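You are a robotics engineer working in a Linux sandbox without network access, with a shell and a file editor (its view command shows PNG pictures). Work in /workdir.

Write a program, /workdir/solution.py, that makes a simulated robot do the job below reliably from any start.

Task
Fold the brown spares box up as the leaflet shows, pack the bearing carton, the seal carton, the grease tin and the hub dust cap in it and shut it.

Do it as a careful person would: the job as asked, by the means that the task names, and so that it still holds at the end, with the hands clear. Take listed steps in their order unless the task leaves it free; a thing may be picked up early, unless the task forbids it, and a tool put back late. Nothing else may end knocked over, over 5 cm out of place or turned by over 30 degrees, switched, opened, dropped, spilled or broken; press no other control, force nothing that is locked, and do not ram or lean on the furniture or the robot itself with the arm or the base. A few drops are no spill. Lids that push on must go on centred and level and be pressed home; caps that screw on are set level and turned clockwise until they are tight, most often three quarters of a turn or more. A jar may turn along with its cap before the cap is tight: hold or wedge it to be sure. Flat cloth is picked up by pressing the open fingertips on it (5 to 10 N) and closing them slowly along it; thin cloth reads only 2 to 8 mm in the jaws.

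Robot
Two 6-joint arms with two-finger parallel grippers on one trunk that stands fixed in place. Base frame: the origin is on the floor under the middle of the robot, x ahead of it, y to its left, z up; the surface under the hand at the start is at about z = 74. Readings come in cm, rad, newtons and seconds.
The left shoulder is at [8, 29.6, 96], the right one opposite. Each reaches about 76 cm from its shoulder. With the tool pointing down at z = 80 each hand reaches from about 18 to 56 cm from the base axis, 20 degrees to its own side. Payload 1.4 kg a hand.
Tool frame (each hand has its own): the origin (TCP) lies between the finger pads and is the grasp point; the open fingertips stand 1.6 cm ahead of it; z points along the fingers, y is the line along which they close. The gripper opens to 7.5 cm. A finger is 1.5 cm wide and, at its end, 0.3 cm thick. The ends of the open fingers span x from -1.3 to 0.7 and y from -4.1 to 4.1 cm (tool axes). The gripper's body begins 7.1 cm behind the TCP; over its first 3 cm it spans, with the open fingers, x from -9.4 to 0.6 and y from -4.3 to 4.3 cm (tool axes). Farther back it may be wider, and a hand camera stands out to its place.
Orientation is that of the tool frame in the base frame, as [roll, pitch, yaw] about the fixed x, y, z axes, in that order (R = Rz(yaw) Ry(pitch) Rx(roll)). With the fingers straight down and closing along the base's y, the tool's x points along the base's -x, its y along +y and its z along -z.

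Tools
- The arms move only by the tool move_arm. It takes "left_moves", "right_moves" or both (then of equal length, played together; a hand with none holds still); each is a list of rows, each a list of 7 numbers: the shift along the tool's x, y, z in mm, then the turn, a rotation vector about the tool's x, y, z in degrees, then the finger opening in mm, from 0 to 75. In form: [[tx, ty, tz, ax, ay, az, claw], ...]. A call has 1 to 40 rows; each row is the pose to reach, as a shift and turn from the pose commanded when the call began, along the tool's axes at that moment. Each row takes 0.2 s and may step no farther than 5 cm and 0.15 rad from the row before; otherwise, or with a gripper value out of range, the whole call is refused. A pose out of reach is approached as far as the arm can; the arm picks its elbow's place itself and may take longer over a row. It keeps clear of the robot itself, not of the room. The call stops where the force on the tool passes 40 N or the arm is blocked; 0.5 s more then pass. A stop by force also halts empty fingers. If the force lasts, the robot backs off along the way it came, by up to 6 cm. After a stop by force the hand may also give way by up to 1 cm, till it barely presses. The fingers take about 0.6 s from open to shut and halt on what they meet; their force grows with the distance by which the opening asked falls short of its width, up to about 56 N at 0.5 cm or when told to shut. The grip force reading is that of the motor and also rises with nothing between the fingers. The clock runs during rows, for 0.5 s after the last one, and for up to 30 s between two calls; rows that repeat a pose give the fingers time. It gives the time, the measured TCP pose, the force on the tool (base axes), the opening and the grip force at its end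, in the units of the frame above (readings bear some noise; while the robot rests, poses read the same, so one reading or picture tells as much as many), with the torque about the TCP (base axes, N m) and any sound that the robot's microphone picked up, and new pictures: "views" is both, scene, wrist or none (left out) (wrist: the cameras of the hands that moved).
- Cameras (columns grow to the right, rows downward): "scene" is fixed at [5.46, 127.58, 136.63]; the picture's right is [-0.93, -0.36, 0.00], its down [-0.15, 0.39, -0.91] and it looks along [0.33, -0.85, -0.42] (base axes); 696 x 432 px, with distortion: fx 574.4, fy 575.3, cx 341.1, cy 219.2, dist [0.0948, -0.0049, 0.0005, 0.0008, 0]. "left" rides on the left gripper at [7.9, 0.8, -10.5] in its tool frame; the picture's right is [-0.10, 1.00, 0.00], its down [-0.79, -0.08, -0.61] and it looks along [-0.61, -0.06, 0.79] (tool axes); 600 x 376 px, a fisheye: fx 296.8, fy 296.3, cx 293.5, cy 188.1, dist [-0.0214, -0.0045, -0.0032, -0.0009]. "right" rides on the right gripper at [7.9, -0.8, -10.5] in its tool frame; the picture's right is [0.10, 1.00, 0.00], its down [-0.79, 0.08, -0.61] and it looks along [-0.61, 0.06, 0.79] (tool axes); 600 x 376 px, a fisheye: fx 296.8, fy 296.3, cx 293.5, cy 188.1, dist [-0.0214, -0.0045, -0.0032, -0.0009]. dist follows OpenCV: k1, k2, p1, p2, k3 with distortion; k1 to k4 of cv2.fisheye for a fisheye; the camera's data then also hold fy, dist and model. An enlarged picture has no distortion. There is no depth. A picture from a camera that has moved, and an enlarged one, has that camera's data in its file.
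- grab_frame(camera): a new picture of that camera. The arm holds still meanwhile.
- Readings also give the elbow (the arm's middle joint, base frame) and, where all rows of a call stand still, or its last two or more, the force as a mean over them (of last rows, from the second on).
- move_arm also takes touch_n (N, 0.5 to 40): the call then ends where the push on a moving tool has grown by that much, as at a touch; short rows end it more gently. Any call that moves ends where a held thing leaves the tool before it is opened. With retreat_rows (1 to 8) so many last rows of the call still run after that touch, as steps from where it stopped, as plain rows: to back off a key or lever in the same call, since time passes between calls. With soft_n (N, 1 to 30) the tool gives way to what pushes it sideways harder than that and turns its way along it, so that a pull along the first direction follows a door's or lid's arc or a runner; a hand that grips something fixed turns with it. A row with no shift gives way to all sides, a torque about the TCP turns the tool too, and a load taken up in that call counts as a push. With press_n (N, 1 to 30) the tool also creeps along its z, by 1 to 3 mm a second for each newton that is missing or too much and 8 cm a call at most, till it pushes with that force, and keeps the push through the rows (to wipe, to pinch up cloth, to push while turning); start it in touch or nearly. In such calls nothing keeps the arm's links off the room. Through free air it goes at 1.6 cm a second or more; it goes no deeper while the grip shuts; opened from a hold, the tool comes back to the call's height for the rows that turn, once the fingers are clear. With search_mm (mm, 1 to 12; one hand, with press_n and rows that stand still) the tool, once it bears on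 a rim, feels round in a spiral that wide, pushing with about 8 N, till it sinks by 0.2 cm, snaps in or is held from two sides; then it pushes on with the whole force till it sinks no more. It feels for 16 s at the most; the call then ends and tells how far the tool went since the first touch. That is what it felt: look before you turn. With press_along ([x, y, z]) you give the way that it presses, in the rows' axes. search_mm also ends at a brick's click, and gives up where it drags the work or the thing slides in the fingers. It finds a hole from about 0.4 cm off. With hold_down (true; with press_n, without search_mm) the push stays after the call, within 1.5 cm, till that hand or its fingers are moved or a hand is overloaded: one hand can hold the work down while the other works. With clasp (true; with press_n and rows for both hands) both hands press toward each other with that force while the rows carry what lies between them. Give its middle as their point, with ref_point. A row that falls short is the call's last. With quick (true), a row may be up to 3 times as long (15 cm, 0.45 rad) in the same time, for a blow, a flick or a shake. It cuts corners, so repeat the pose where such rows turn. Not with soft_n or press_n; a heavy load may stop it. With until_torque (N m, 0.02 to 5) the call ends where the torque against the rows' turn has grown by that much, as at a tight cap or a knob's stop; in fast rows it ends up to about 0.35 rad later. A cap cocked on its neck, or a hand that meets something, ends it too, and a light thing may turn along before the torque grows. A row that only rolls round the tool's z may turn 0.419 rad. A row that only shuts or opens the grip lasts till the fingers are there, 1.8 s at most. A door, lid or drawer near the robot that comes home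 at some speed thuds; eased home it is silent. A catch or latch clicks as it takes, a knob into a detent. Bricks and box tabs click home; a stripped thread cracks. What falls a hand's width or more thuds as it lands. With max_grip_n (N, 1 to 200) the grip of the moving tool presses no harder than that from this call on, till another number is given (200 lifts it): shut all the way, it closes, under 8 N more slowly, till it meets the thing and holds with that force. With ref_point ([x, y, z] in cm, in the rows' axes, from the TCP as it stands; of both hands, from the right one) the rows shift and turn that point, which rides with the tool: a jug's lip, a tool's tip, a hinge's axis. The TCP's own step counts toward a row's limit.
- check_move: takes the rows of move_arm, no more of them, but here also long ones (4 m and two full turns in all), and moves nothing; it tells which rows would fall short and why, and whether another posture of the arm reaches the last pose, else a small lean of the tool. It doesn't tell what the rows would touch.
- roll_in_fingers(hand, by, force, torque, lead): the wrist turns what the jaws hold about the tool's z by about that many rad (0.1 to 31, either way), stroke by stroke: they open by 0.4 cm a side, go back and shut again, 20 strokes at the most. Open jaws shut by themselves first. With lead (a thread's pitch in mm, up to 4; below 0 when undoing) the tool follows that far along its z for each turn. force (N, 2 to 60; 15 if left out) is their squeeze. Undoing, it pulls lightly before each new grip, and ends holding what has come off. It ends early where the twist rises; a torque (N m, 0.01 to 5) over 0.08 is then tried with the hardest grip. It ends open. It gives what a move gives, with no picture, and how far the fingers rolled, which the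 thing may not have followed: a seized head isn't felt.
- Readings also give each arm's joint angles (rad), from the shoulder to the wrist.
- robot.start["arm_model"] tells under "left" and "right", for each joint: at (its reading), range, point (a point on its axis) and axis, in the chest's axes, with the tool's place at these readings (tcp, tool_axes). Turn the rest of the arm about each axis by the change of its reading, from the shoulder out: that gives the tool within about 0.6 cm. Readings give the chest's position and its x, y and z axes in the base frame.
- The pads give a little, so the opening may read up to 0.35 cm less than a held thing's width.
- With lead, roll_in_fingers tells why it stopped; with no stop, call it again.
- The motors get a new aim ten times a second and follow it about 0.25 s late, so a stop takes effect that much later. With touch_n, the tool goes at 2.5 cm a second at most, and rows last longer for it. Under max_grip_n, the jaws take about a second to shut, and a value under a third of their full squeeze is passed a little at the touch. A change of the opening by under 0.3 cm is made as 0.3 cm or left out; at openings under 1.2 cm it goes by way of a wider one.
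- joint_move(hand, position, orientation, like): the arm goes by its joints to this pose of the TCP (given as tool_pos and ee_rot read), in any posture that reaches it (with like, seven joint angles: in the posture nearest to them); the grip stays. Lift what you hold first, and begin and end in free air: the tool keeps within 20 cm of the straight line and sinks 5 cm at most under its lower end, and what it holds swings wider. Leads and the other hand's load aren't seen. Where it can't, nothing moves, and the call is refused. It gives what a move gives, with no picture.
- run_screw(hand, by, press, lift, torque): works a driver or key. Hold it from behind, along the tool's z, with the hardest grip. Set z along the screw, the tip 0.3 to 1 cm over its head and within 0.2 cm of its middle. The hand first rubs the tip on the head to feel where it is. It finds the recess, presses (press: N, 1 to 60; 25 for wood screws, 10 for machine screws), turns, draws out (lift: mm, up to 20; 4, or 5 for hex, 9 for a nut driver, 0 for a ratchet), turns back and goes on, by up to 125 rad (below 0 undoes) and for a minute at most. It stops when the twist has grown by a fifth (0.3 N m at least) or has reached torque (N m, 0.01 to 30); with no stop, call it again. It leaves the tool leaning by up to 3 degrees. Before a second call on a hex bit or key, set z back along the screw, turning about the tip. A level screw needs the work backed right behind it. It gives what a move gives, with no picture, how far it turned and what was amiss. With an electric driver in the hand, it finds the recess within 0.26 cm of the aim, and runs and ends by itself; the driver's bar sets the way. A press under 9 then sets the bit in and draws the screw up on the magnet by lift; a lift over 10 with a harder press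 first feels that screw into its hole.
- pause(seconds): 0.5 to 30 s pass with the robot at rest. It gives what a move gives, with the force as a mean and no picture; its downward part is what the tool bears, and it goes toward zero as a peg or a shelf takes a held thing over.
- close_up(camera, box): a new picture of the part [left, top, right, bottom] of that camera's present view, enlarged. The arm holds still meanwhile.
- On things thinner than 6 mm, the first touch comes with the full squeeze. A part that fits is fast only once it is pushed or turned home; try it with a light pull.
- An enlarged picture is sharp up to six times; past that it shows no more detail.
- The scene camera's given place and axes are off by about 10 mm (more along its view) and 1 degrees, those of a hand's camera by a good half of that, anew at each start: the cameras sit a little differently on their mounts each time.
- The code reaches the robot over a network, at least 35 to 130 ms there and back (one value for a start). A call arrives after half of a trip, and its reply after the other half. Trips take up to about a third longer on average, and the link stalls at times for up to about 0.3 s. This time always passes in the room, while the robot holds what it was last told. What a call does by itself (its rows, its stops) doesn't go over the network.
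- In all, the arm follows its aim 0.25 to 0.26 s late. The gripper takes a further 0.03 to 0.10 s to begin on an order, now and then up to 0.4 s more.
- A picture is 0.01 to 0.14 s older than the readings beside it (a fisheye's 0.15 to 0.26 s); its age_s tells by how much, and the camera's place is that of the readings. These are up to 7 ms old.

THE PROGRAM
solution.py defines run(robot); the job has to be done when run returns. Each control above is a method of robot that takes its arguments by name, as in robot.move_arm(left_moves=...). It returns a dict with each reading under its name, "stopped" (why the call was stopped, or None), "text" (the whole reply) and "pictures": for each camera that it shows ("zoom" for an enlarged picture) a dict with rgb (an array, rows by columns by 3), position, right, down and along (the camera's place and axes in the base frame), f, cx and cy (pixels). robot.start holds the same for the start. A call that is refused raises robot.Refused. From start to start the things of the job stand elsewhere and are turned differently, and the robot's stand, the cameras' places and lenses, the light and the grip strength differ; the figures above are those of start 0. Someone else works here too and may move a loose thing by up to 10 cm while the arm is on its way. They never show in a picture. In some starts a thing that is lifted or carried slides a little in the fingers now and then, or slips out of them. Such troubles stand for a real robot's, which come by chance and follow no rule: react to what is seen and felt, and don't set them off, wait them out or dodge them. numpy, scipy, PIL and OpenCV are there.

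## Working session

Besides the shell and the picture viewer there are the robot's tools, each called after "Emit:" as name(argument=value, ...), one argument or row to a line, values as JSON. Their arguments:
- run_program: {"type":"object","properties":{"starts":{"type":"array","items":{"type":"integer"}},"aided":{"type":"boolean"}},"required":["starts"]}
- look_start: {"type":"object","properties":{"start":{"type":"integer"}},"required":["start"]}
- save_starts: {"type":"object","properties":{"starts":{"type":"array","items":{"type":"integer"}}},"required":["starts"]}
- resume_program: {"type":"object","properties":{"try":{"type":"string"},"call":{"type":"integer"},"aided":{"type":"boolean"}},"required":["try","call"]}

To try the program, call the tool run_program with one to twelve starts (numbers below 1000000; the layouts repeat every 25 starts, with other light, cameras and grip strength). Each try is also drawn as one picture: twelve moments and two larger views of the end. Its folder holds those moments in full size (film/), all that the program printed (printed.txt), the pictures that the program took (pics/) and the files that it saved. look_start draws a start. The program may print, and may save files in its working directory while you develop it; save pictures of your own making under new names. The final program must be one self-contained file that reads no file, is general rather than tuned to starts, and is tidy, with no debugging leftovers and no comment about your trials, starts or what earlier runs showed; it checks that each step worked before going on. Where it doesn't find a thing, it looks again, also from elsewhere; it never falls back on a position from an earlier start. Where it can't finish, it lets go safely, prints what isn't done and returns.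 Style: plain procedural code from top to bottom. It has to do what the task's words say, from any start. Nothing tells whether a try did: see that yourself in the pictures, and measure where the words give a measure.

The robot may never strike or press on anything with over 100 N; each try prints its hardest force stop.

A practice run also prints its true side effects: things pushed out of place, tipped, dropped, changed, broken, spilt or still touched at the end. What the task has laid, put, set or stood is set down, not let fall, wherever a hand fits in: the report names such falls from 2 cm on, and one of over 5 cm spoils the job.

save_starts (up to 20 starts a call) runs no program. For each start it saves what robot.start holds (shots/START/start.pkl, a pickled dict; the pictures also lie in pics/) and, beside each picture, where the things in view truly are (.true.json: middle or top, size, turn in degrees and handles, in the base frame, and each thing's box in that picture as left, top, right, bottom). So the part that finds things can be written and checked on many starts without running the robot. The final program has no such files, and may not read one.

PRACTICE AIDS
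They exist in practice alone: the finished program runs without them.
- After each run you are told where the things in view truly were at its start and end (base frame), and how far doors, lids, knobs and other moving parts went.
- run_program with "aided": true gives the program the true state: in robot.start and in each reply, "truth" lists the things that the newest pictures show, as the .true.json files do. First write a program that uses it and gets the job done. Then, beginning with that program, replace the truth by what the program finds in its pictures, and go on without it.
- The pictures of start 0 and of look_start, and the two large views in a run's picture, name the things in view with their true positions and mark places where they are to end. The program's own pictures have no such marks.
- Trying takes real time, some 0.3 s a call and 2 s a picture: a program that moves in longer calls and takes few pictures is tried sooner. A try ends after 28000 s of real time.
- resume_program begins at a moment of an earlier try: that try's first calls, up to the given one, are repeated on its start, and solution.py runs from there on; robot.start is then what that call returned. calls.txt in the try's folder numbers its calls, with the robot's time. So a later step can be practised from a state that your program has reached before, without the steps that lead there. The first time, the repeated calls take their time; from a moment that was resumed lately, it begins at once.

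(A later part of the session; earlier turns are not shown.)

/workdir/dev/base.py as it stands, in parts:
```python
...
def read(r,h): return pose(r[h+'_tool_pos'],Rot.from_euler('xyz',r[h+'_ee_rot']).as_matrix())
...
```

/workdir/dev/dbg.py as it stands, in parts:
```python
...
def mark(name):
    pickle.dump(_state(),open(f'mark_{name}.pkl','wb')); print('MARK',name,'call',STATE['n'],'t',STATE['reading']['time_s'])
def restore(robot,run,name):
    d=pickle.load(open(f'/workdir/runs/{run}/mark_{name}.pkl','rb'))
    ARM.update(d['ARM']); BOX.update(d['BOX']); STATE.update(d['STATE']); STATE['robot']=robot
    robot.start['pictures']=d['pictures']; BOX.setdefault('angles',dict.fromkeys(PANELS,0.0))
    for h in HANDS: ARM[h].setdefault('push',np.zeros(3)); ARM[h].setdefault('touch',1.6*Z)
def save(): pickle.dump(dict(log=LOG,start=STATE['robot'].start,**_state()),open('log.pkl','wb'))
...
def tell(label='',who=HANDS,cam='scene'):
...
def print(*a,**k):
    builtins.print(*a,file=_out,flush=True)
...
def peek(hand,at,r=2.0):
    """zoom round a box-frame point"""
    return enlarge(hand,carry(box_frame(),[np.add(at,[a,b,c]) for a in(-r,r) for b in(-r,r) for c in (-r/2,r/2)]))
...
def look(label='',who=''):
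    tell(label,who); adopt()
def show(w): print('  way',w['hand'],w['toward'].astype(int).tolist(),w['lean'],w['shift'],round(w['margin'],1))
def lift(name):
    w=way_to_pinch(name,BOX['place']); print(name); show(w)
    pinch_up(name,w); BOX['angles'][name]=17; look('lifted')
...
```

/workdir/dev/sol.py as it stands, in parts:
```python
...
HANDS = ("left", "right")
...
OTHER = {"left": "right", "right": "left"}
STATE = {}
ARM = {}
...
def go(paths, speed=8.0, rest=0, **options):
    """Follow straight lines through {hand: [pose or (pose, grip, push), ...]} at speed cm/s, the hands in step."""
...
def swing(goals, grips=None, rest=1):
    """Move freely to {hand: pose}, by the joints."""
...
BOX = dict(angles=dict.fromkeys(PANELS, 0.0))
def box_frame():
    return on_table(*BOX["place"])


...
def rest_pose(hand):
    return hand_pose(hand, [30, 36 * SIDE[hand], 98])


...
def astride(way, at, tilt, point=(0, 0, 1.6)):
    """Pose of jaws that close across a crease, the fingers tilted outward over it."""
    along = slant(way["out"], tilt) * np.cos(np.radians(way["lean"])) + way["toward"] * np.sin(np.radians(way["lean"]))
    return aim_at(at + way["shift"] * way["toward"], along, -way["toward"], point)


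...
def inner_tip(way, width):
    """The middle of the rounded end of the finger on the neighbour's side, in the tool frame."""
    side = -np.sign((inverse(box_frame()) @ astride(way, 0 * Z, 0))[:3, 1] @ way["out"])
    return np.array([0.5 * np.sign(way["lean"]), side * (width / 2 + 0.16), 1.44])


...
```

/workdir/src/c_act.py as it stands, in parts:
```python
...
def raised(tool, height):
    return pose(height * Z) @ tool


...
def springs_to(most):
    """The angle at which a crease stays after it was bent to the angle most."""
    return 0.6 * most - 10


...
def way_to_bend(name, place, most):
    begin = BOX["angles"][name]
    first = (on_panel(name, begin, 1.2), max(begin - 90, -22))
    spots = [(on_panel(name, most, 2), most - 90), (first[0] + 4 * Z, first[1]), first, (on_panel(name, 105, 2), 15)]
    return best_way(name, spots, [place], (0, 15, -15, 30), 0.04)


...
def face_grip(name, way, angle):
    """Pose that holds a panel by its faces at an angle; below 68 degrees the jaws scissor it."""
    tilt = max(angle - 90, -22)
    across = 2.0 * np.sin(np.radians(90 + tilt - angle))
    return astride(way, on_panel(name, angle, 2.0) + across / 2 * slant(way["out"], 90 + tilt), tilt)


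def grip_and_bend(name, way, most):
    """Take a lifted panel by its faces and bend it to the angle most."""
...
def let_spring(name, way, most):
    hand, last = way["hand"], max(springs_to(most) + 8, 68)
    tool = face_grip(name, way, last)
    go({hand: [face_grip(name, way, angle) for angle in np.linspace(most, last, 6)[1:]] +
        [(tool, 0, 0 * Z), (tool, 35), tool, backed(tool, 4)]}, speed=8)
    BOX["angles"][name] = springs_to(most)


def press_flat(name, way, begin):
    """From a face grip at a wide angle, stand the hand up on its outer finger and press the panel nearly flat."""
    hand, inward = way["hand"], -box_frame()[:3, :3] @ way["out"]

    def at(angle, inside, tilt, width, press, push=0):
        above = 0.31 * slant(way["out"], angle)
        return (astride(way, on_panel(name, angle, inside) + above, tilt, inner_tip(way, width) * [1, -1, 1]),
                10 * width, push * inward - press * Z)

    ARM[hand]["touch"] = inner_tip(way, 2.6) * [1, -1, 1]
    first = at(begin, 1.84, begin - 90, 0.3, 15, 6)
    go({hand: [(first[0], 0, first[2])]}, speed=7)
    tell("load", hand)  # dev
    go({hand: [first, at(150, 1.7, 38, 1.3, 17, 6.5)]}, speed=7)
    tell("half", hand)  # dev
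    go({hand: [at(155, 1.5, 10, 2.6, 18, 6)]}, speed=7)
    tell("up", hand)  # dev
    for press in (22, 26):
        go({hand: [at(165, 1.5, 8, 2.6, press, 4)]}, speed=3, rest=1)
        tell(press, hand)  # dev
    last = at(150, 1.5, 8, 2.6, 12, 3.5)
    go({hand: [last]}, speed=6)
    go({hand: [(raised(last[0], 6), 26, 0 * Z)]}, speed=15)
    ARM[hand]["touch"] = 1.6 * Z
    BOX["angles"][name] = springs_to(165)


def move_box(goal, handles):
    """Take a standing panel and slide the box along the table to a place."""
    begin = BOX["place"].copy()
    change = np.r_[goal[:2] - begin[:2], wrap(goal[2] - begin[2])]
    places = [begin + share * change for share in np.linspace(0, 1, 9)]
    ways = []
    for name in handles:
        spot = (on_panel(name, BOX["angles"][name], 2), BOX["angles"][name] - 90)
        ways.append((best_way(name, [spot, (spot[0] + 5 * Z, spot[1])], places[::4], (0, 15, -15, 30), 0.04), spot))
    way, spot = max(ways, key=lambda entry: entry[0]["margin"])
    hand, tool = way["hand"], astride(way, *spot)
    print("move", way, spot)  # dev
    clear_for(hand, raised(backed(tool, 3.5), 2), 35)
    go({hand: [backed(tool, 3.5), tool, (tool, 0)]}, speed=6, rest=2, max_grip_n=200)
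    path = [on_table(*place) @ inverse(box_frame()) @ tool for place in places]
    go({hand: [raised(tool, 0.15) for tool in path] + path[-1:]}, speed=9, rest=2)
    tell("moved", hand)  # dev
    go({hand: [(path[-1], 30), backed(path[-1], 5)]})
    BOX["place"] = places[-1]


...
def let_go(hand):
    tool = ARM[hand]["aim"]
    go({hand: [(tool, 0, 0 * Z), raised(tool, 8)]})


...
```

Emit:
resume_program(
  try="043_start8",
  call=162,
  aided=true,
)

```text
start 8: the program ran to its end; ended at 491 s after 102 calls; force stops 0; side effects: kit box is still touched; kit box inner is still touched; picture: runs/044_start8/film.png
truly, at the start (base frame, cm): brown spares box middle [44.7, 5.0, 74.1], turned 176.0 degrees; bearing carton middle [57.9, 33.8, 75.0], turned -130.0 degrees; brown spares box inside top [44.7, 4.8, 74.3], turned 176.0 degrees; seal carton middle [35.3, 32.0, 74.9], turned -110.0 degrees; grease tin middle [41.4, -41.4, 75.1], turned 3.0 degrees; hub dust cap middle [50.4, -45.9, 75.1], turned -155.0 degrees; brown spares box right back ear middle [32.5, -5.9, 74.1], turned to 0.0 degrees (shut 90.0, open 0.0); brown spares box right lid wing middle [32.7, -17.7, 74.1], turned to 0.0 degrees (shut 90.0, open 0.0); brown spares box back wall middle [43.8, -6.8, 74.1], turned to -0.0 degrees (shut 90.0, open 0.0); brown spares box lid middle [43.0, -18.1, 74.1], turned to 0.0 degrees (shut 90.0, open 0.0); brown spares box right side middle [33.4, 5.8, 74.1], turned to 0.0 degrees (shut 90.0, open 0.0); brown spares box lid flap middle [42.2, -28.9, 74.1], turned to 0.0 degrees (shut 90.0, open 0.0); brown spares box left lid wing middle [53.2, -19.2, 74.1], turned to 0.0 degrees (shut 90.0, open 0.0); brown spares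 box left back ear middle [55.1, -7.6, 74.1], turned to 0.0 degrees (shut 90.0, open 0.0); brown spares box right front ear middle [34.3, 17.5, 74.1], turned to -0.0 degrees (shut 90.0, open 0.0); brown spares box left side middle [56.0, 4.1, 74.1], turned to 0.0 degrees (shut 90.0, open 0.0)
truly, at the end (base frame, cm): brown spares box middle [39.1, 4.8, 74.1], turned 166.0 degrees; bearing carton middle [57.9, 33.8, 75.0], turned -130.0 degrees; brown spares box inside top [39.0, 4.6, 74.3], turned 166.0 degrees; seal carton middle [35.3, 32.0, 74.9], turned -110.0 degrees; grease tin middle [41.4, -41.4, 75.1], turned 3.0 degrees; hub dust cap middle [50.4, -45.9, 75.1], turned -155.0 degrees; brown spares box inner wall middle [41.0, 12.6, 77.4], turned to 117.3 degrees (shut 90.0, open 0.0); brown spares box front wall middle [41.3, 13.7, 76.8], turned to 89.8 degrees (shut 90.0, open 0.0); brown spares box wall top middle [41.2, 13.5, 79.7], turned to 48.9 degrees (shut 90.0, open 0.0); brown spares box left front ear middle [46.9, 12.0, 76.9], turned to 89.6 degrees (shut 90.0, open 0.0); brown spares box right front ear middle [35.6, 14.8, 76.9], turned to 89.6 degrees (shut 90.0, open 0.0); brown spares box right back ear middle [31.1, -2.8, 76.9], turned to 79.8 degrees (shut 90.0, open 0.0); brown spares box right side middle [30.6, 6.9, 76.8], turned to 87.8 degrees (shut 90.0, open 0.0); brown spares box back wall middle [36.2, -6.7, 74.1], turned to 0.0 degrees (shut 90.0, open 0.0); brown spares box left back ear middle [42.5, -5.7, 76.9], turned to 79.8 degrees (shut 90.0, open 0.0); brown spares box left side middle [47.6, 2.7, 76.8], turned to 87.8 degrees (shut 90.0, open 0.0)
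truly, parts that move: brown spares box right back ear turns from 90 (shut) to 0 (open) degrees: 0 at the start, -38.4 to 151.2 on the way, 79.8 at the end; brown spares box right lid wing turns from 90 (shut) to 0 (open) degrees: 0 at the start, 0 to 0.2 on the way, 0.2 at the end; brown spares box back wall turns from 90 (shut) to 0 (open) degrees: -0 at the start, -1.1 to 0.1 on the way, 0 at the end; brown spares box lid turns from 90 (shut) to 0 (open) degrees: 0 at the start, 0 to 0.8 on the way, 0.1 at the end; brown spares box right side turns from 90 (shut) to 0 (open) degrees: 0 at the start, 0 to 150.6 on the way, 87.8 at the end; brown spares box lid flap turns from 90 (shut) to 0 (open) degrees: 0 at the start, 0 to 0.1 on the way, 0.1 at the end; brown spares box left lid wing turns from 90 (shut) to 0 (open) degrees: 0 at the start, 0 to 0.1 on the way, 0.1 at the end; brown spares box left back ear turns from 90 (shut) to 0 (open) degrees: 0 at the start, -29.4 to 151.7 on the way, 79.8 at the end
```

```bash
cd /workdir; dev/o | grep -v "^  ear\|^move\|\] t[0-9]" | sed '/MARK e/,$s/ [RL]Be=[0-9]*//g; s/ r tip(.*//' | cut -c1-170
```

```text
/workdir/runs/044_start8
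wall top
  way left [-1, 0, 0] 20 0 4.0
[177] lifted: box 40.6,-2.9,133 inn=14 RFe=-16 LFe=-13 R=88 L=87 |
[181] moved: box 38.9,4.3,166 R=88 RBe=-16 RFe=-16 L=87 inn=14 LBe=-13 LFe=-13 | l tip(13.57 1.32 3.29) rot(0 -0 -1) F(0 -2 -4) o0.2 g50
[183] E: box 38.9,4.3,166 R=88 RFe=-16 RBe=-16 L=87 inn=14 LFe=-13 LBe=-13 |
[191] most: box 38.9,4.3,166 RBe=151 R=87 L=87 RFe=-16 LBe=-13 | l tip(7.19 5.87 3.71) rot(-0 -0 -0) F(-0 1 1) o0.2 g50
[193] right back ear: box 38.9,4.3,166 RBe=80 R=87 LBe=-13 L=87 RFe=-16 |
[197] most: box 38.9,4.3,166 RFe=152 R=87 inn=14 RBe=80 | l tip(7.20 -5.85 3.64) rot(-0 0 1) F(-1 -0 1) o0.2 g50
[199] right front ear: box 38.9,4.3,166 RFe=80 R=87 inn=14 LFe=-13 |
[203] most: box 38.9,4.3,166 LFe=152 L=88 RFe=80 inn=14 | l tip(-6.91 -5.38 4.13) rot(-0 0 0) F(-1 1 -0) o0.2 g50
[205] left front ear: box 38.9,4.3,166 LFe=80 L=88 RFe=80 inn=14 |
[214] most: box 38.9,4.3,166 LBe=152 L=87 LFe=80 inn=14 RFe=80 RBe=80 R=87 |
[216] left back ear: box 38.9,4.3,166 LFe=80 inn=14 RFe=80 LBe=80 L=87 RBe=80 R=87 |
[219] rest: box 38.9,4.3,166 RFe=80 inn=14 R=87 LFe=80 |
MARK e call 219 t 434.6
[223] closed: box 38.8,4.1,166 inn=16 RFe=80 LFe=80 R=87 L=87 | l tip(0.07 -18.71 0.79) rot(1 0 0) F(0 2 -6) o1.72 g18
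[226] most: box 38.2,2.8,165 inn=112 top=4 RFe=80 LFe=80 R=87 L=87 | l tip(0.15 -11.74 3.70) rot(3 0 -1) F(-1 -4 -7) o0.2 g50
[228] 100: box 39.0,4.7,167 inn=98 top=3 RFe=80 LFe=80 R=87 L=87 |
[232] held: box 39.0,4.7,166 inn=97 top=3 R=87 RFe=80 LFe=80 L=87 |
[234] F30: box 39.0,4.7,166 inn=80 top=4 F=18 R=87 RFe=80 LFe=80 L=87 | l tip(-0.16 -14.12 6.03) rot(-1 0 -1) F(-0 1 9) o0.2 g50
[236] F88: box 39.0,4.7,166 inn=23 top=-2 R=84 F=84 RFe=89 LFe=89 L=86 | l tip(-0.08 -8.70 10.00) rot(-0 1 -1) F(0 4 2) o0.2 g50
[238] let: box 39.0,4.7,166 inn=56 R=84 L=86 F=40 RFe=80 LFe=82 |
MARK a call 238 t 465.4
[240] p2: box 39.0,4.7,166 top=3 F=81 inn=70 RFe=88 LFe=88 R=82 L=86 | l tip(0.75 -10.31 4.95) rot(0 -2 -0) F(-2 2 -1) o5.12 g0
[242] 160: box 39.0,4.7,166 top=5 F=90 inn=82 RFe=90 LFe=90 R=82 L=86 | l tip(0.43 -8.18 4.71) rot(1 -1 -0) F(-1 3 -3) o4.33 g1
[244] 180: box 39.0,4.7,166 top=8 F=90 inn=103 RFe=91 LFe=90 R=82 L=86 | l tip(0.36 -8.26 4.07) rot(0 -0 -0) F(0 1 -5) o3.76 g1
a move was cut short: stopped in row 4 (left hand): the held thing left the tool; the commanded pose is now the measured one
[246] 200: box 39.0,4.7,166 top=8 inn=112 F=90 RFe=90 LFe=90 R=83 L=86 | l tip(0.26 -8.18 4.30) rot(0 -0 0) F(0 0 0) o2.82 g2
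[248] 220: box 39.0,4.7,166 top=15 inn=120 F=90 RFe=90 LFe=90 R=84 L=86 | l tip(0.24 -8.47 4.19) rot(1 -0 0) F(-0 -0 -7) o2.11 g19
[250] 240: box 39.0,4.7,166 top=30 inn=120 F=90 RFe=90 LFe=90 R=86 L=86 | l tip(0.28 -8.60 4.01) rot(2 -0 0) F(0 -1 -6) o1.63 g31
[252] p5: box 39.0,4.7,166 top=26 inn=126 F=90 RFe=90 LFe=90 R=87 L=87 | l tip(0.24 -8.46 3.79) rot(0 -0 0) F(0 1 -4) o1.77 g8
MARK b call 252 t 481.0
[254] p6: box 39.0,4.7,166 top=29 inn=126 F=90 RFe=90 LFe=90 R=87 L=87 | l tip(0.25 -8.48 3.63) rot(-0 -0 0) F(-0 1 -14) o1.73 g7
[257] pinch25: box 39.0,4.7,166 top=43 inn=124 F=90 RFe=90 LFe=90 R=87 L=87 | l tip(0.22 -8.66 3.40) rot(0 -0 0) F(-1 1 -11) o1.28 g22
[260] pinch+down: box 39.0,4.7,166 top=58 inn=121 F=90 RFe=90 LFe=90 R=88 L=88 | l tip(0.28 -8.91 3.02) rot(-0 -0 0) F(-1 -0 -29) o0.82 g48
MARK c call 261 t 486.9
[263] open20: box 39.1,4.8,166 inn=117 F=90 top=49 LFe=90 RFe=90 R=88 L=88 | l tip(-0.30 -8.81 2.34) rot(0 1 0) F(-0 -1 -5) o1.99 g2
```

```bash
cd /workdir; dev/z 2 640
```

```text
4 (960, 960, 3)
```

View /tmp/a.png

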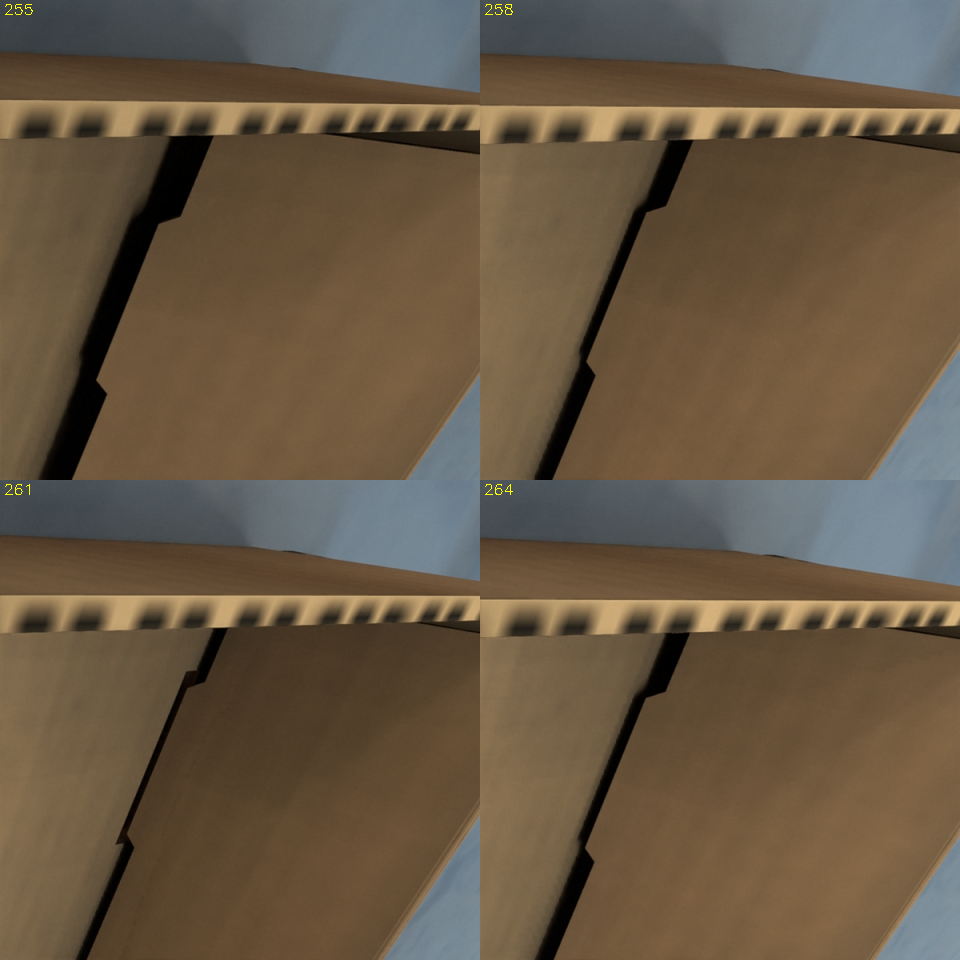

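```bash
cd /workdir
cat > dev/e6.py <<'EOF'
def roll_over(way):
    hand=way['hand']; inward=box_frame()[:3,1]
    def at(u,z,tilt,width,push=0,down=0,lean=0):
        return astride(dict(way,lean=lean),np.array([0,u-9.15,z]),tilt,inner_tip(way,width)*[1,-1,1]),10*width,push*inward-down*Z
    def arc(theta,front=85,d=3.2,z=3.0,push=0,down=0):
        f,t=np.radians([front,theta])
        corner=np.array([-5.98*np.cos(f),0.15+5.98*np.sin(f)])
        a=corner+d*np.array([-np.cos(t),np.sin(t)])+0.31*np.array([np.sin(t),np.cos(t)])
        b=np.array([-0.31-(z-0.15)/np.tan(f),z]); v=a-b
        return at(*b,-np.degrees(np.arctan2(v[1],v[0])),np.linalg.norm(v)-0.32,push,down)
    ARM[hand]['touch']=1.6*Z
    go({hand:[at(-6,14,-15,5),at(-11,9,-45,5),at(-10,3.2,-52,5),at(-6,3.2,-52,5,1,0),at(-3,3.2,-52,5,1,1)]})
    go({hand:[arc(160,push=1,down=2)]+[arc(t,down=5+(t>190)*3) for t in (170,180,190,200,210,220)]},speed=4,rest=2); tell('220',hand)
    go({hand:[at(-0.4,2.7,-5,2.2,1,8)]},speed=3,rest=1); tell('p5',hand)
    tool=at(-0.3,2.6,0,0.96)[0]
    go({hand:[(tool,0,-8*Z)]},speed=3,rest=4,max_grip_n=200); tell('pinch',hand)
    mark('b')
    go({hand:[at(-0.3,2.6,0,1.25,0,4),at(-0.3,2.2,0,1.25,0,6,-15)]},speed=4,rest=1); tell('l15',hand)
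    ARM[hand]['touch']=np.array([-8.5,0,-7.1])
    for lean,down in ((-23,6),(-28,12),(-30,20),(-31,26)):
        go({hand:[at(-0.3,2.2,0,1.15,0,down,lean)]},speed=3,rest=1); tell(lean,hand)
    peek(OTHER[hand],(5,-8.5,1.5),3)
    mark('c')
    go({hand:[at(-0.3,2.2,0,1.15,0,0,-24),at(-0.7,2.2,0,1.9,0,0,-24)]},speed=3,rest=2); tell('open20',hand); peek(OTHER[hand],(5,-8.5,1.5),3)
def run(robot):
    restore(robot,'044_start8','a'); STATE['strict']=False
    try:
        roll_over(dict(hand='left',out=-Y,toward=-X,lean=0,shift=-5))
    except Failed as e: print('FAILED',e)
    finally: save()
EOF
dev/dry dev/e6.py
```

```text
  ! roll_over:1022 run:1029 {'slack': (0.04, 'l J4 row2/4')}
  ! roll_over:1022 run:1029 {'slack': (-0.02, 'l J4 row2/3')}
  ! roll_over:1022 run:1029 {'slack': (-0.05, 'l J4 row2/3')}
  ! roll_over:1025 run:1029 {'slack': (-0.01, 'l J4 row0/9')}
dry end t 488
```

```bash
cd /workdir; sed -i 's/at(-0.3,2.2,0,1.25,0,6,-15)/at(-0.3,1.2,0,1.25,0,8),at(-0.3,1.2,0,1.25,0,6,-13)/; s/((-23,6),(-28,12),(-30,20),(-31,26))/((-18,6),(-22,12),(-25,20),(-27,26))/; s/at(-0.3,2.2,/at(-0.3,1.2,/g; s/at(-0.7,2.2,0,1.9,0,0,-24)/at(-0.7,1.2,0,1.9,0,0,-18)/; s/0,0,-24)/0,0,-18)/; s/shift=-5/shift=-4/' dev/e6.py; dev/dry dev/e6.py
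```

```text
  ! roll_over:1022 run:1029 {'slack': (0.04, 'l J4 row2/3')}
dry end t 488
```

Emit:
resume_program(
  try="044_start8",
  call=238,
  aided=true,
)

```text
start 8: the program ran to its end; ended at 493 s after 22 calls; force stops 0; side effects: kit box inner is still touched; kit box roll is still touched; picture: runs/045_start8/film.png
truly, at the start (base frame, cm): brown spares box middle [44.7, 5.0, 74.1], turned 176.0 degrees; bearing carton middle [57.9, 33.8, 75.0], turned -130.0 degrees; brown spares box inside top [44.7, 4.8, 74.3], turned 176.0 degrees; seal carton middle [35.3, 32.0, 74.9], turned -110.0 degrees; grease tin middle [41.4, -41.4, 75.1], turned 3.0 degrees; hub dust cap middle [50.4, -45.9, 75.1], turned -155.0 degrees; brown spares box right back ear middle [32.5, -5.9, 74.1], turned to 0.0 degrees (shut 90.0, open 0.0); brown spares box right lid wing middle [32.7, -17.7, 74.1], turned to 0.0 degrees (shut 90.0, open 0.0); brown spares box back wall middle [43.8, -6.8, 74.1], turned to -0.0 degrees (shut 90.0, open 0.0); brown spares box lid middle [43.0, -18.1, 74.1], turned to 0.0 degrees (shut 90.0, open 0.0); brown spares box right side middle [33.4, 5.8, 74.1], turned to 0.0 degrees (shut 90.0, open 0.0); brown spares box lid flap middle [42.2, -28.9, 74.1], turned to 0.0 degrees (shut 90.0, open 0.0); brown spares box left lid wing middle [53.2, -19.2, 74.1], turned to 0.0 degrees (shut 90.0, open 0.0); brown spares box left back ear middle [55.1, -7.6, 74.1], turned to 0.0 degrees (shut 90.0, open 0.0); brown spares box right front ear middle [34.3, 17.5, 74.1], turned to -0.0 degrees (shut 90.0, open 0.0); brown spares box left side middle [56.0, 4.1, 74.1], turned to 0.0 degrees (shut 90.0, open 0.0)
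truly, at the end (base frame, cm): brown spares box middle [39.2, 4.8, 74.2], turned 165.0 degrees; bearing carton middle [57.9, 33.8, 75.0], turned -130.0 degrees; brown spares box inside top [39.1, 4.7, 74.3], turned 165.0 degrees; seal carton middle [35.3, 32.0, 74.9], turned -110.0 degrees; grease tin middle [41.4, -41.4, 75.1], turned 3.0 degrees; hub dust cap middle [50.4, -45.9, 75.1], turned -155.0 degrees; brown spares box right front ear middle [35.8, 14.8, 76.9], turned to 89.6 degrees (shut 90.0, open 0.0); brown spares box inner wall middle [41.2, 12.7, 77.2], turned to 107.2 degrees (shut 90.0, open 0.0); brown spares box front wall middle [41.5, 13.7, 76.8], turned to 89.8 degrees (shut 90.0, open 0.0); brown spares box wall top middle [41.4, 13.4, 79.6], turned to 63.6 degrees (shut 90.0, open 0.0); brown spares box right back ear middle [31.2, -2.7, 76.9], turned to 79.8 degrees (shut 90.0, open 0.0); brown spares box right side middle [30.7, 7.0, 76.8], turned to 88.3 degrees (shut 90.0, open 0.0); brown spares box back wall middle [36.2, -6.6, 74.2], turned to -0.0 degrees (shut 90.0, open 0.0); brown spares box left back ear middle [42.5, -5.7, 76.9], turned to 79.8 degrees (shut 90.0, open 0.0); brown spares box left front ear middle [47.0, 11.9, 76.9], turned to 89.6 degrees (shut 90.0, open 0.0); brown spares box left side middle [47.6, 2.6, 76.8], turned to 88.3 degrees (shut 90.0, open 0.0)
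truly, parts that move: brown spares box right back ear turns from 90 (shut) to 0 (open) degrees: 0 at the start, -16 to 151.2 on the way, 79.8 at the end; brown spares box right lid wing turns from 90 (shut) to 0 (open) degrees: 0 at the start, 0 to 0.2 on the way, 0.2 at the end; brown spares box back wall turns from 90 (shut) to 0 (open) degrees: -0 at the start, -1.1 to 0.2 on the way, -0 at the end; brown spares box lid turns from 90 (shut) to 0 (open) degrees: 0 at the start, 0 to 0.8 on the way, 0 at the end; brown spares box right side turns from 90 (shut) to 0 (open) degrees: 0 at the start, 0 to 88.5 on the way, 88.3 at the end; brown spares box lid flap turns from 90 (shut) to 0 (open) degrees: 0 at the start, 0 to 0 on the way, 0 at the end; brown spares box left lid wing turns from 90 (shut) to 0 (open) degrees: 0 at the start, 0 to 0.1 on the way, 0.1 at the end; brown spares box left back ear turns from 90 (shut) to 0 (open) degrees: 0 at the start, -13 to 151.7 on the way, 79.8 at the end
```

```bash
cd /workdir; dev/o | sed 's/ [RL]Be=[0-9]*//g' | cut -c1-200; dev/zc 4 212 270 14 0 -6 6
```

```text
/workdir/runs/045_start8
[241] 220: box 39.0,4.7,166 RFe=90 top=25 inn=118 F=90 R=85 LFe=90 L=86 | l tip(4.42 -8.36 3.42) rot(0 -1 0) F(-0 -0 -9) o2.31 g19
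[243] p5: box 39.0,4.7,166 RFe=90 inn=122 F=90 top=37 R=87 LFe=90 L=87 | l tip(4.56 -8.17 1.85) rot(-1 -1 0) F(0 0 -3) o2.23 g2
[245] pinch: box 39.0,4.7,166 RFe=90 inn=122 F=90 top=57 R=88 LFe=90 L=88 | l tip(4.56 -8.85 1.65) rot(-1 -1 0) F(-0 -0 -3) o0.82 g49
MARK b call 245 t 479.9
[247] l15: box 39.0,4.7,166 RFe=90 F=90 inn=121 top=54 R=88 LFe=90 L=88 | l tip(4.31 -8.70 0.47) rot(-0 0 0) F(-1 0 -1) o1.28 g3
a move was cut short: stopped in row 4 (left hand): the held thing left the tool; the commanded pose is now the measured one
[249] -18: box 39.2,4.8,165 RFe=90 F=90 inn=119 top=56 R=88 LFe=90 L=88 | l tip(-6.48 -8.78 7.07) rot(-0 -0 -1) F(0 0 0) o1.43 g0
[251] -22: box 39.2,4.8,165 RFe=90 inn=111 F=90 top=65 R=88 LFe=90 L=88 | l tip(-6.62 -8.60 6.85) rot(-1 -2 -2) F(-1 1 -16) o1.19 g3
[253] -25: box 39.3,4.8,166 RFe=90 top=70 inn=106 F=90 R=88 LFe=90 L=88 | l tip(-6.70 -8.58 6.71) rot(-1 -2 -2) F(-1 1 -26) o1.17 g2
a move was cut short: stopped in row 1 (left hand): the held thing left the tool; the commanded pose is now the measured one
a move was cut short: stopped in row 4 (left hand): the arm was blocked; the commanded pose is now the measured one
[256] -27: box 39.3,4.7,166 RFe=90 top=69 inn=106 F=90 R=88 LFe=90 L=88 | l tip(-6.72 -8.69 7.08) rot(0 0 0) F(0 0 0) o1.17 g2
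MARK c call 257 t 490.3
[259] open20: box 39.2,4.8,165 RFe=90 inn=107 F=90 top=64 R=88 LFe=90 L=88 | l tip(-6.17 -8.95 7.00) rot(-0 -2 0) F(-3 0 -4) o1.89 g0
9 (741, 1320, 3)
```

View /tmp/a.png

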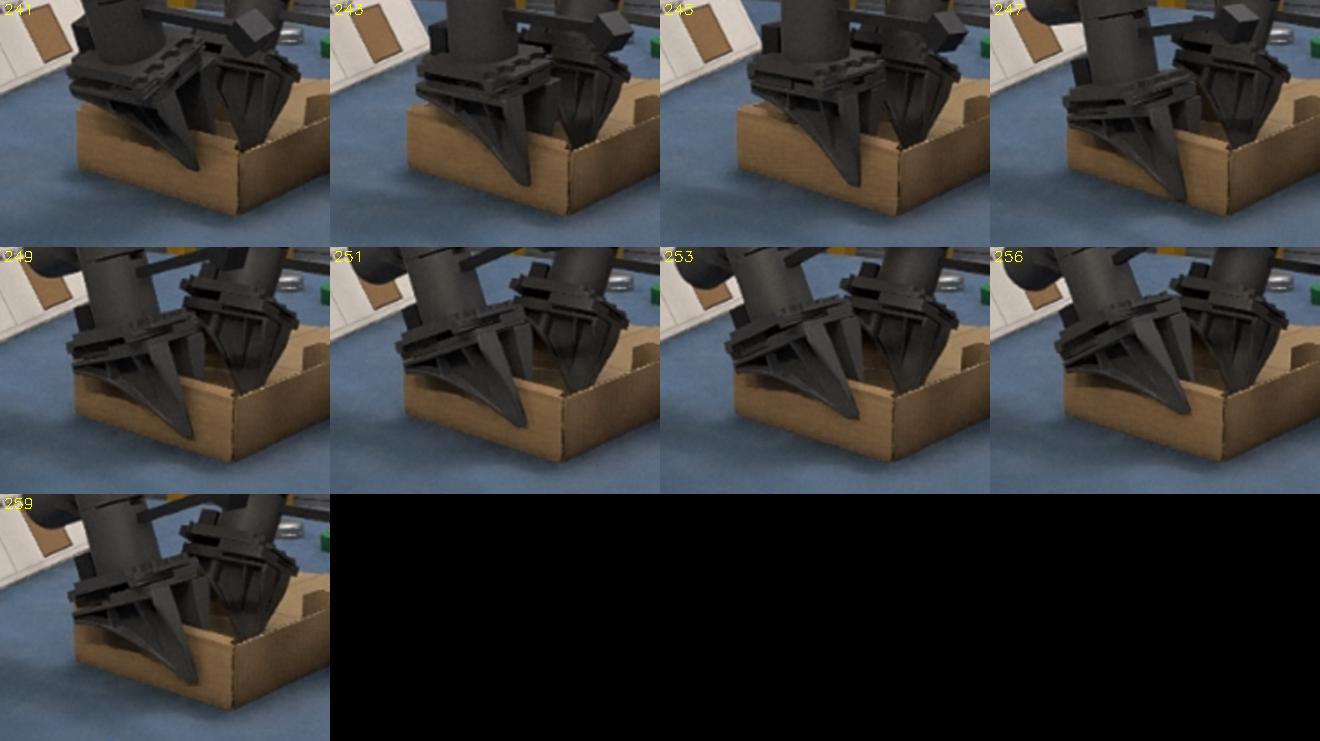

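```bash
cd /workdir; python3 - <<'EOF'
s=open('dev/e6.py').read()
a=s.index("    mark('b')"); b=s.index('def run(')
s=s[:a]+'''    mark('b')
    tool=at(-0.3,1.2,0,0.96,0,0,-18)[0]
    go({hand:[(at(-0.3,1.5,0,0.96,0,0,-12)[0],0,-4*Z)]},speed=4,rest=1,max_grip_n=12); tell('l12',hand)
    ARM[hand]['touch']=np.array([-8.5,0,-6.1])
    for down in (8,16,22,26):
        go({hand:[(tool,0,-down*Z)]},speed=3,rest=2); tell(down,hand)
    peek(OTHER[hand],(5,-8.5,1.5),3)
    mark('c')
    go({hand:[(tool,0,0*Z)]},speed=5,rest=2); tell('unload',hand)
    go({hand:[at(-0.8,1.5,0,2.0,0,0,-15)]},speed=3,rest=2); tell('open20',hand); peek(OTHER[hand],(5,-8.5,1.5),3)
'''+s[b:]
open('dev/e6.py','w').write(s)
EOF
dev/dry dev/e6.py
```

```text
dry end t 489
```

Emit:
resume_program(
  try="044_start8",
  call=238,
  aided=true,
)

```text
start 8: the program ran to its end; ended at 492 s after 23 calls; force stops 0; side effects: kit box is still touched; kit box front is still touched; kit box inner is still touched; picture: runs/046_start8/film.png
truly, at the start (base frame, cm): brown spares box middle [44.7, 5.0, 74.1], turned 176.0 degrees; bearing carton middle [57.9, 33.8, 75.0], turned -130.0 degrees; brown spares box inside top [44.7, 4.8, 74.3], turned 176.0 degrees; seal carton middle [35.3, 32.0, 74.9], turned -110.0 degrees; grease tin middle [41.4, -41.4, 75.1], turned 3.0 degrees; hub dust cap middle [50.4, -45.9, 75.1], turned -155.0 degrees; brown spares box right back ear middle [32.5, -5.9, 74.1], turned to 0.0 degrees (shut 90.0, open 0.0); brown spares box right lid wing middle [32.7, -17.7, 74.1], turned to 0.0 degrees (shut 90.0, open 0.0); brown spares box back wall middle [43.8, -6.8, 74.1], turned to -0.0 degrees (shut 90.0, open 0.0); brown spares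 box lid middle [43.0, -18.1, 74.1], turned to 0.0 degrees (shut 90.0, open 0.0); brown spares box right side middle [33.4, 5.8, 74.1], turned to 0.0 degrees (shut 90.0, open 0.0); brown spares box lid flap middle [42.2, -28.9, 74.1], turned to 0.0 degrees (shut 90.0, open 0.0); brown spares box left lid wing middle [53.2, -19.2, 74.1], turned to 0.0 degrees (shut 90.0, open 0.0); brown spares box left back ear middle [55.1, -7.6, 74.1], turned to 0.0 degrees (shut 90.0, open 0.0); brown spares box right front ear middle [34.3, 17.5, 74.1], turned to -0.0 degrees (shut 90.0, open 0.0); brown spares box left side middle [56.0, 4.1, 74.1], turned to 0.0 degrees (shut 90.0, open 0.0)
truly, at the end (base frame, cm): brown spares box middle [39.0, 4.7, 74.1], turned 166.0 degrees; bearing carton middle [57.9, 33.8, 75.0], turned -130.0 degrees; brown spares box inside top [39.0, 4.6, 74.3], turned 166.0 degrees; seal carton middle [35.3, 32.0, 74.9], turned -110.0 degrees; grease tin middle [41.4, -41.4, 75.1], turned 3.0 degrees; hub dust cap middle [50.4, -45.9, 75.1], turned -155.0 degrees; brown spares box right front ear middle [35.5, 14.7, 76.9], turned to 89.6 degrees (shut 90.0, open 0.0); brown spares box inner wall middle [40.9, 12.5, 77.3], turned to 112.3 degrees (shut 90.0, open 0.0); brown spares box front wall middle [41.2, 13.6, 76.8], turned to 89.5 degrees (shut 90.0, open 0.0); brown spares box wall top middle [41.1, 13.4, 79.7], turned to 54.5 degrees (shut 90.0, open 0.0); brown spares box right back ear middle [31.1, -3.0, 76.9], turned to 79.9 degrees (shut 90.0, open 0.0); brown spares box right side middle [30.5, 6.8, 76.8], turned to 88.1 degrees (shut 90.0, open 0.0); brown spares box back wall middle [36.2, -6.8, 74.1], turned to 0.2 degrees (shut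 90.0, open 0.0); brown spares box left back ear middle [42.5, -5.7, 76.9], turned to 79.8 degrees (shut 90.0, open 0.0); brown spares box left front ear middle [46.8, 11.9, 76.9], turned to 89.6 degrees (shut 90.0, open 0.0); brown spares box left side middle [47.5, 2.6, 76.8], turned to 88.0 degrees (shut 90.0, open 0.0)
truly, parts that move: brown spares box right back ear turns from 90 (shut) to 0 (open) degrees: 0 at the start, 0 to 79.9 on the way, 79.9 at the end; brown spares box right lid wing turns from 90 (shut) to 0 (open) degrees: 0 at the start, 0 to 0 on the way, 0 at the end; brown spares box back wall turns from 90 (shut) to 0 (open) degrees: -0 at the start, -0 to 0.2 on the way, 0.2 at the end; brown spares box lid turns from 90 (shut) to 0 (open) degrees: 0 at the start, 0 to 0 on the way, 0 at the end; brown spares box right side turns from 90 (shut) to 0 (open) degrees: 0 at the start, 0 to 88.1 on the way, 88.1 at the end; brown spares box lid flap turns from 90 (shut) to 0 (open) degrees: 0 at the start, 0 to 0 on the way, 0 at the end; brown spares box left lid wing turns from 90 (shut) to 0 (open) degrees: 0 at the start, 0 to 0 on the way, 0 at the end; brown spares box left back ear turns from 90 (shut) to 0 (open) degrees: 0 at the start, 0 to 79.9 on the way, 79.8 at the end
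```

```bash
cd /workdir; dev/o | sed 's/ [RL]Be=[0-9]*//g' | cut -c1-200
```

```text
/workdir/runs/046_start8
[241] 220: box 39.0,4.7,166 RFe=90 top=20 inn=119 F=90 R=84 LFe=90 L=86 | l tip(4.39 -8.35 3.67) rot(1 -1 0) F(-0 -0 -10) o2.33 g18
[243] p5: box 39.0,4.7,166 RFe=90 inn=126 top=26 F=90 R=86 LFe=90 L=87 | l tip(4.39 -8.13 2.67) rot(-0 -1 0) F(0 1 -8) o2.28 g9
[245] pinch: box 39.0,4.7,166 RFe=90 inn=122 F=90 top=57 R=88 LFe=90 L=88 | l tip(4.39 -8.85 2.37) rot(-1 -1 0) F(0 -0 -8) o0.82 g48
MARK b call 245 t 480.3
[247] l12: box 39.0,4.7,166 RFe=90 inn=120 F=90 top=60 R=88 LFe=90 L=88 | l tip(4.44 -8.85 2.34) rot(-0 -1 0) F(0 0 -6) o0.88 g13
[249] 8: box 39.0,4.7,166 RFe=90 inn=119 F=90 top=60 R=88 LFe=90 L=88 | l tip(-5.96 -9.01 6.70) rot(0 -2 1) F(-1 1 -12) o0.88 g13
[251] 16: box 39.0,4.7,166 RFe=90 inn=119 F=90 top=60 R=88 LFe=90 L=88 | l tip(-5.80 -8.90 5.94) rot(0 -3 0) F(-1 0 -19) o0.88 g14
[253] 22: box 39.0,4.7,166 RFe=90 inn=119 F=90 top=61 R=88 LFe=90 L=88 | l tip(-5.62 -8.97 5.77) rot(0 -3 0) F(-1 0 -24) o0.88 g14
[255] 26: box 39.0,4.7,166 RFe=90 inn=118 F=90 top=62 R=88 LFe=90 L=88 | l tip(-5.58 -8.99 5.70) rot(0 -3 0) F(-0 0 -27) o0.88 g14
MARK c call 256 t 488.2
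[258] unload: box 39.0,4.7,166 RFe=90 inn=118 F=90 top=62 R=88 LFe=90 L=88 | l tip(-5.84 -9.05 6.05) rot(0 -3 1) F(-2 0 -4) o0.88 g15
[260] open20: box 39.0,4.7,166 RFe=90 inn=112 F=90 top=54 R=88 LFe=90 L=88 | l tip(-5.65 -8.49 6.19) rot(1 -2 0) F(-2 -1 0) o2.01 g1
```

```bash
cd /workdir; cat > dev/e9.py <<'EOF'
def run(robot):
    restore(robot,'046_start8','b'); STATE['strict']=False
    way=dict(hand='left',out=-Y,toward=-X,lean=0,shift=-4); hand='left'
    def at(u,z,tilt,width,lean=0):
        return astride(dict(way,lean=lean),np.array([0,u-9.15,z]),tilt,inner_tip(way,width)*[1,-1,1])
    try:
        tool=at(-0.3,1.3,0,0.96,-18)
        go({hand:[(at(-0.3,1.8,0,0.96,-10),13,-3*Z)]},speed=4,rest=1)
        ARM[hand]['touch']=np.array([-8.5,0,-6.1])
        go({hand:[(tool,13,-8*Z),(tool,13,-18*Z),(tool,13,-25*Z)]},speed=3,rest=2); tell('ajar',hand)
        for g in (8.8,13,8.8,13,7.5,13):
            go({hand:[(tool,g)]},speed=30,rest=5); tell(g,hand)
        peek(OTHER[hand],(5,-8.5,1.5),3)
        mark('c')
        go({hand:[(tool,13,0*Z)]},speed=5,rest=2); tell('unload',hand)
        go({hand:[(at(-0.8,1.8,0,2.0,-15),20)]},speed=3,rest=2); tell('open20',hand); peek(OTHER[hand],(5,-8.5,1.5),3)
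    except Failed as e: print('FAILED',e)
    finally: save()
EOF
dev/dry dev/e9.py
```

```text
dry end t 499
```

Emit:
resume_program(
  try="046_start8",
  call=245,
  aided=true,
)

```text
start 8: the program ran to its end; ended at 502 s after 21 calls; force stops 0; side effects: kit box is still touched; picture: runs/047_start8/film.png
truly, at the start (base frame, cm): brown spares box middle [44.7, 5.0, 74.1], turned 176.0 degrees; bearing carton middle [57.9, 33.8, 75.0], turned -130.0 degrees; brown spares box inside top [44.7, 4.8, 74.3], turned 176.0 degrees; seal carton middle [35.3, 32.0, 74.9], turned -110.0 degrees; grease tin middle [41.4, -41.4, 75.1], turned 3.0 degrees; hub dust cap middle [50.4, -45.9, 75.1], turned -155.0 degrees; brown spares box right back ear middle [32.5, -5.9, 74.1], turned to 0.0 degrees (shut 90.0, open 0.0); brown spares box right lid wing middle [32.7, -17.7, 74.1], turned to 0.0 degrees (shut 90.0, open 0.0); brown spares box back wall middle [43.8, -6.8, 74.1], turned to -0.0 degrees (shut 90.0, open 0.0); brown spares box lid middle [43.0, -18.1, 74.1], turned to 0.0 degrees (shut 90.0, open 0.0); brown spares box right side middle [33.4, 5.8, 74.1], turned to 0.0 degrees (shut 90.0, open 0.0); brown spares box lid flap middle [42.2, -28.9, 74.1], turned to 0.0 degrees (shut 90.0, open 0.0); brown spares box left lid wing middle [53.2, -19.2, 74.1], turned to 0.0 degrees (shut 90.0, open 0.0); brown spares box left back ear middle [55.1, -7.6, 74.1], turned to 0.0 degrees (shut 90.0, open 0.0); brown spares box right front ear middle [34.3, 17.5, 74.1], turned to -0.0 degrees (shut 90.0, open 0.0); brown spares box left side middle [56.0, 4.1, 74.1], turned to 0.0 degrees (shut 90.0, open 0.0)
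truly, at the end (base frame, cm): brown spares box middle [39.0, 4.7, 74.1], turned 166.0 degrees; bearing carton middle [57.9, 33.8, 75.0], turned -130.0 degrees; brown spares box inside top [39.0, 4.6, 74.3], turned 166.0 degrees; seal carton middle [35.3, 32.0, 74.9], turned -110.0 degrees; grease tin middle [41.4, -41.4, 75.1], turned 3.0 degrees; hub dust cap middle [50.4, -45.9, 75.1], turned -155.0 degrees; brown spares box right front ear middle [35.6, 14.7, 76.8], turned to 89.6 degrees (shut 90.0, open 0.0); brown spares box inner wall middle [41.1, 13.0, 76.9], turned to 94.0 degrees (shut 90.0, open 0.0); brown spares box front wall middle [41.2, 13.6, 76.8], turned to 89.5 degrees (shut 90.0, open 0.0); brown spares box wall top middle [41.1, 13.3, 79.5], turned to 85.2 degrees (shut 90.0, open 0.0); brown spares box right back ear middle [31.2, -2.9, 76.8], turned to 79.9 degrees (shut 90.0, open 0.0); brown spares box right side middle [30.6, 6.8, 76.8], turned to 89.1 degrees (shut 90.0, open 0.0); brown spares box back wall middle [36.2, -6.8, 74.1], turned to 0.2 degrees (shut 90.0, open 0.0); brown spares box left front ear middle [46.7, 11.9, 76.8], turned to 89.6 degrees (shut 90.0, open 0.0); brown spares box left back ear middle [42.4, -5.7, 76.8], turned to 79.8 degrees (shut 90.0, open 0.0); brown spares box left side middle [47.5, 2.7, 76.8], turned to 89.1 degrees (shut 90.0, open 0.0)
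truly, parts that move: brown spares box right back ear turns from 90 (shut) to 0 (open) degrees: 0 at the start, 0 to 79.9 on the way, 79.9 at the end; brown spares box right lid wing turns from 90 (shut) to 0 (open) degrees: 0 at the start, 0 to 0 on the way, 0 at the end; brown spares box back wall turns from 90 (shut) to 0 (open) degrees: -0 at the start, -0 to 0.2 on the way, 0.2 at the end; brown spares box lid turns from 90 (shut) to 0 (open) degrees: 0 at the start, 0 to 0 on the way, 0 at the end; brown spares box right side turns from 90 (shut) to 0 (open) degrees: 0 at the start, 0 to 89.1 on the way, 89.1 at the end; brown spares box lid flap turns from 90 (shut) to 0 (open) degrees: 0 at the start, 0 to 0 on the way, 0 at the end; brown spares box left lid wing turns from 90 (shut) to 0 (open) degrees: 0 at the start, 0 to 0 on the way, 0 at the end; brown spares box left back ear turns from 90 (shut) to 0 (open) degrees: 0 at the start, 0 to 79.9 on the way, 79.8 at the end
```

```bash
cd /workdir; dev/o | sed 's/ [RL]Be=[0-9]*//g' | cut -c1-200
```

```text
/workdir/runs/047_start8
[248] ajar: box 39.0,4.7,166 RFe=90 F=90 inn=107 top=70 R=88 LFe=90 L=88 | l tip(-6.03 -8.74 5.60) rot(-0 -1 -0) F(0 0 -25) o1.16 g2
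[250] 8.8: box 39.0,4.7,166 RFe=90 F=90 inn=109 top=70 R=88 LFe=90 L=88 | l tip(-5.99 -8.72 5.61) rot(-0 -1 -1) F(0 0 -24) o1.04 g15
[252] 13: box 39.0,4.7,166 RFe=90 F=90 inn=109 top=70 R=88 LFe=90 L=88 | l tip(-6.02 -8.85 5.63) rot(-0 -1 -1) F(0 0 -25) o1.33 g0
[254] 8.8: box 39.0,4.7,166 RFe=90 F=90 inn=109 top=70 R=88 LFe=90 L=88 | l tip(-6.01 -8.69 5.61) rot(0 -1 -1) F(0 -0 -25) o1.04 g10
[256] 13: box 39.0,4.7,166 RFe=90 F=90 inn=109 top=70 R=88 LFe=90 L=88 | l tip(-5.97 -8.89 5.60) rot(0 -1 -1) F(0 0 -24) o1.34 g0
[258] 7.5: box 39.0,4.7,166 RFe=90 F=90 inn=110 top=70 R=88 LFe=90 L=88 | l tip(-5.97 -8.70 5.59) rot(0 -2 -2) F(0 -0 -25) o0.92 g24
  ~ 259 heard: click, click
[260] 13: box 39.0,4.7,166 RFe=90 F=90 inn=94 top=86 R=89 LFe=90 L=89 | l tip(-5.97 -8.79 5.39) rot(0 -2 -1) F(0 -0 -24) o1.33 g0
MARK c call 261 t 497.8
[263] unload: box 39.0,4.7,166 RFe=90 F=90 inn=94 top=86 R=89 LFe=90 L=89 | l tip(-6.22 -8.84 5.82) rot(1 -1 -1) F(-0 -0 -1) o1.31 g0
[265] open20: box 39.0,4.7,166 RFe=90 inn=94 F=90 top=85 R=89 LFe=90 L=89 | l tip(-5.95 -8.96 6.30) rot(-0 -1 0) F(-1 -0 2) o1.99 g0
```

```bash
cd /workdir
python3 - <<'EOF'
s=open('src/c_act.py').read()
a=s.index('def press_flat('); b=s.index('def move_box(')
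s=s[:a]+'''def crease_hard(name, way, most, seconds):
    """Bear down on a gripped panel for a while, so that it springs back less."""
    inward = -box_frame()[:3, :3] @ way["out"]
    tool = face_grip(name, way, most)
    go({way["hand"]: [(tool, 0, 6 * inward - 15 * Z), (tool, 0, 7 * inward - 20 * Z)]}, speed=5, rest=5 * seconds)
    tell("hard", way["hand"])  # dev
    go({way["hand"]: [(tool, 0, -6 * Z)]})


'''+s[b:]
s=s.replace('''    return 0.6 * most - 10
''','''    return max(0.6 * most - 10, most - 65)
''')
open('src/c_act.py','w').write(s)
EOF
cat > dev/e10.py <<'EOF'
def hard(name,most,seconds):
    w=way_to_bend(name,BOX['place'],most); print(name); show(w)
    grip_and_bend(name,w,most); crease_hard(name,w,most,seconds); let_spring(name,w,most); look('bent')
def run(robot):
    restore(robot,'047_start8','c'); STATE['strict']=False
    try:
        tool=ARM['left']['aim']
        go({'left':[(tool,13,0*Z),(tool,30),raised(tool,8)]}); ARM['left']['touch']=1.6*Z
        let_go('right'); swing({h:rest_pose(h) for h in HANDS})
        BOX['angles'].update({'front wall':90,'wall top':86,'inner wall':94,'left front ear':90,'right front ear':90}); look('front')
        mark('f')
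        move_box(np.array([26,19,222]),['right side','left side']); look('W')
        for name in ('left lid wing','right lid wing'):
            lift(name); hard(name,150,4)
        mark('w')
        lift('lid flap')
        swing({h:rest_pose(h) for h in HANDS})
        mark('a')
    except Failed as e: print('FAILED',e)
    finally: save()
EOF
dev/dry dev/e10.py
```

```text
move {'hand': 'left', 'out': array([-1.,  0.,  0.]), 'toward': array([ 0.,  1., -0.]), 'lean': 30, 'shift': 4, 'margin': 4.4} (array([-8.86870387,  0.        ,  3.44274485]), -3.799999999999997)
left lid wing
  way left [0, 1, 0] 10 0 5.0
left lid wing
  way left [0, 1, 0] 30 0 1.4
right lid wing
  way left [0, 1, 0] 0 -2 5.1
right lid wing
  way left [0, 1, 0] 15 0 3.7
lid flap
  way right [-1, 0, 0] 10 -2 4.8
dry end t 615
```

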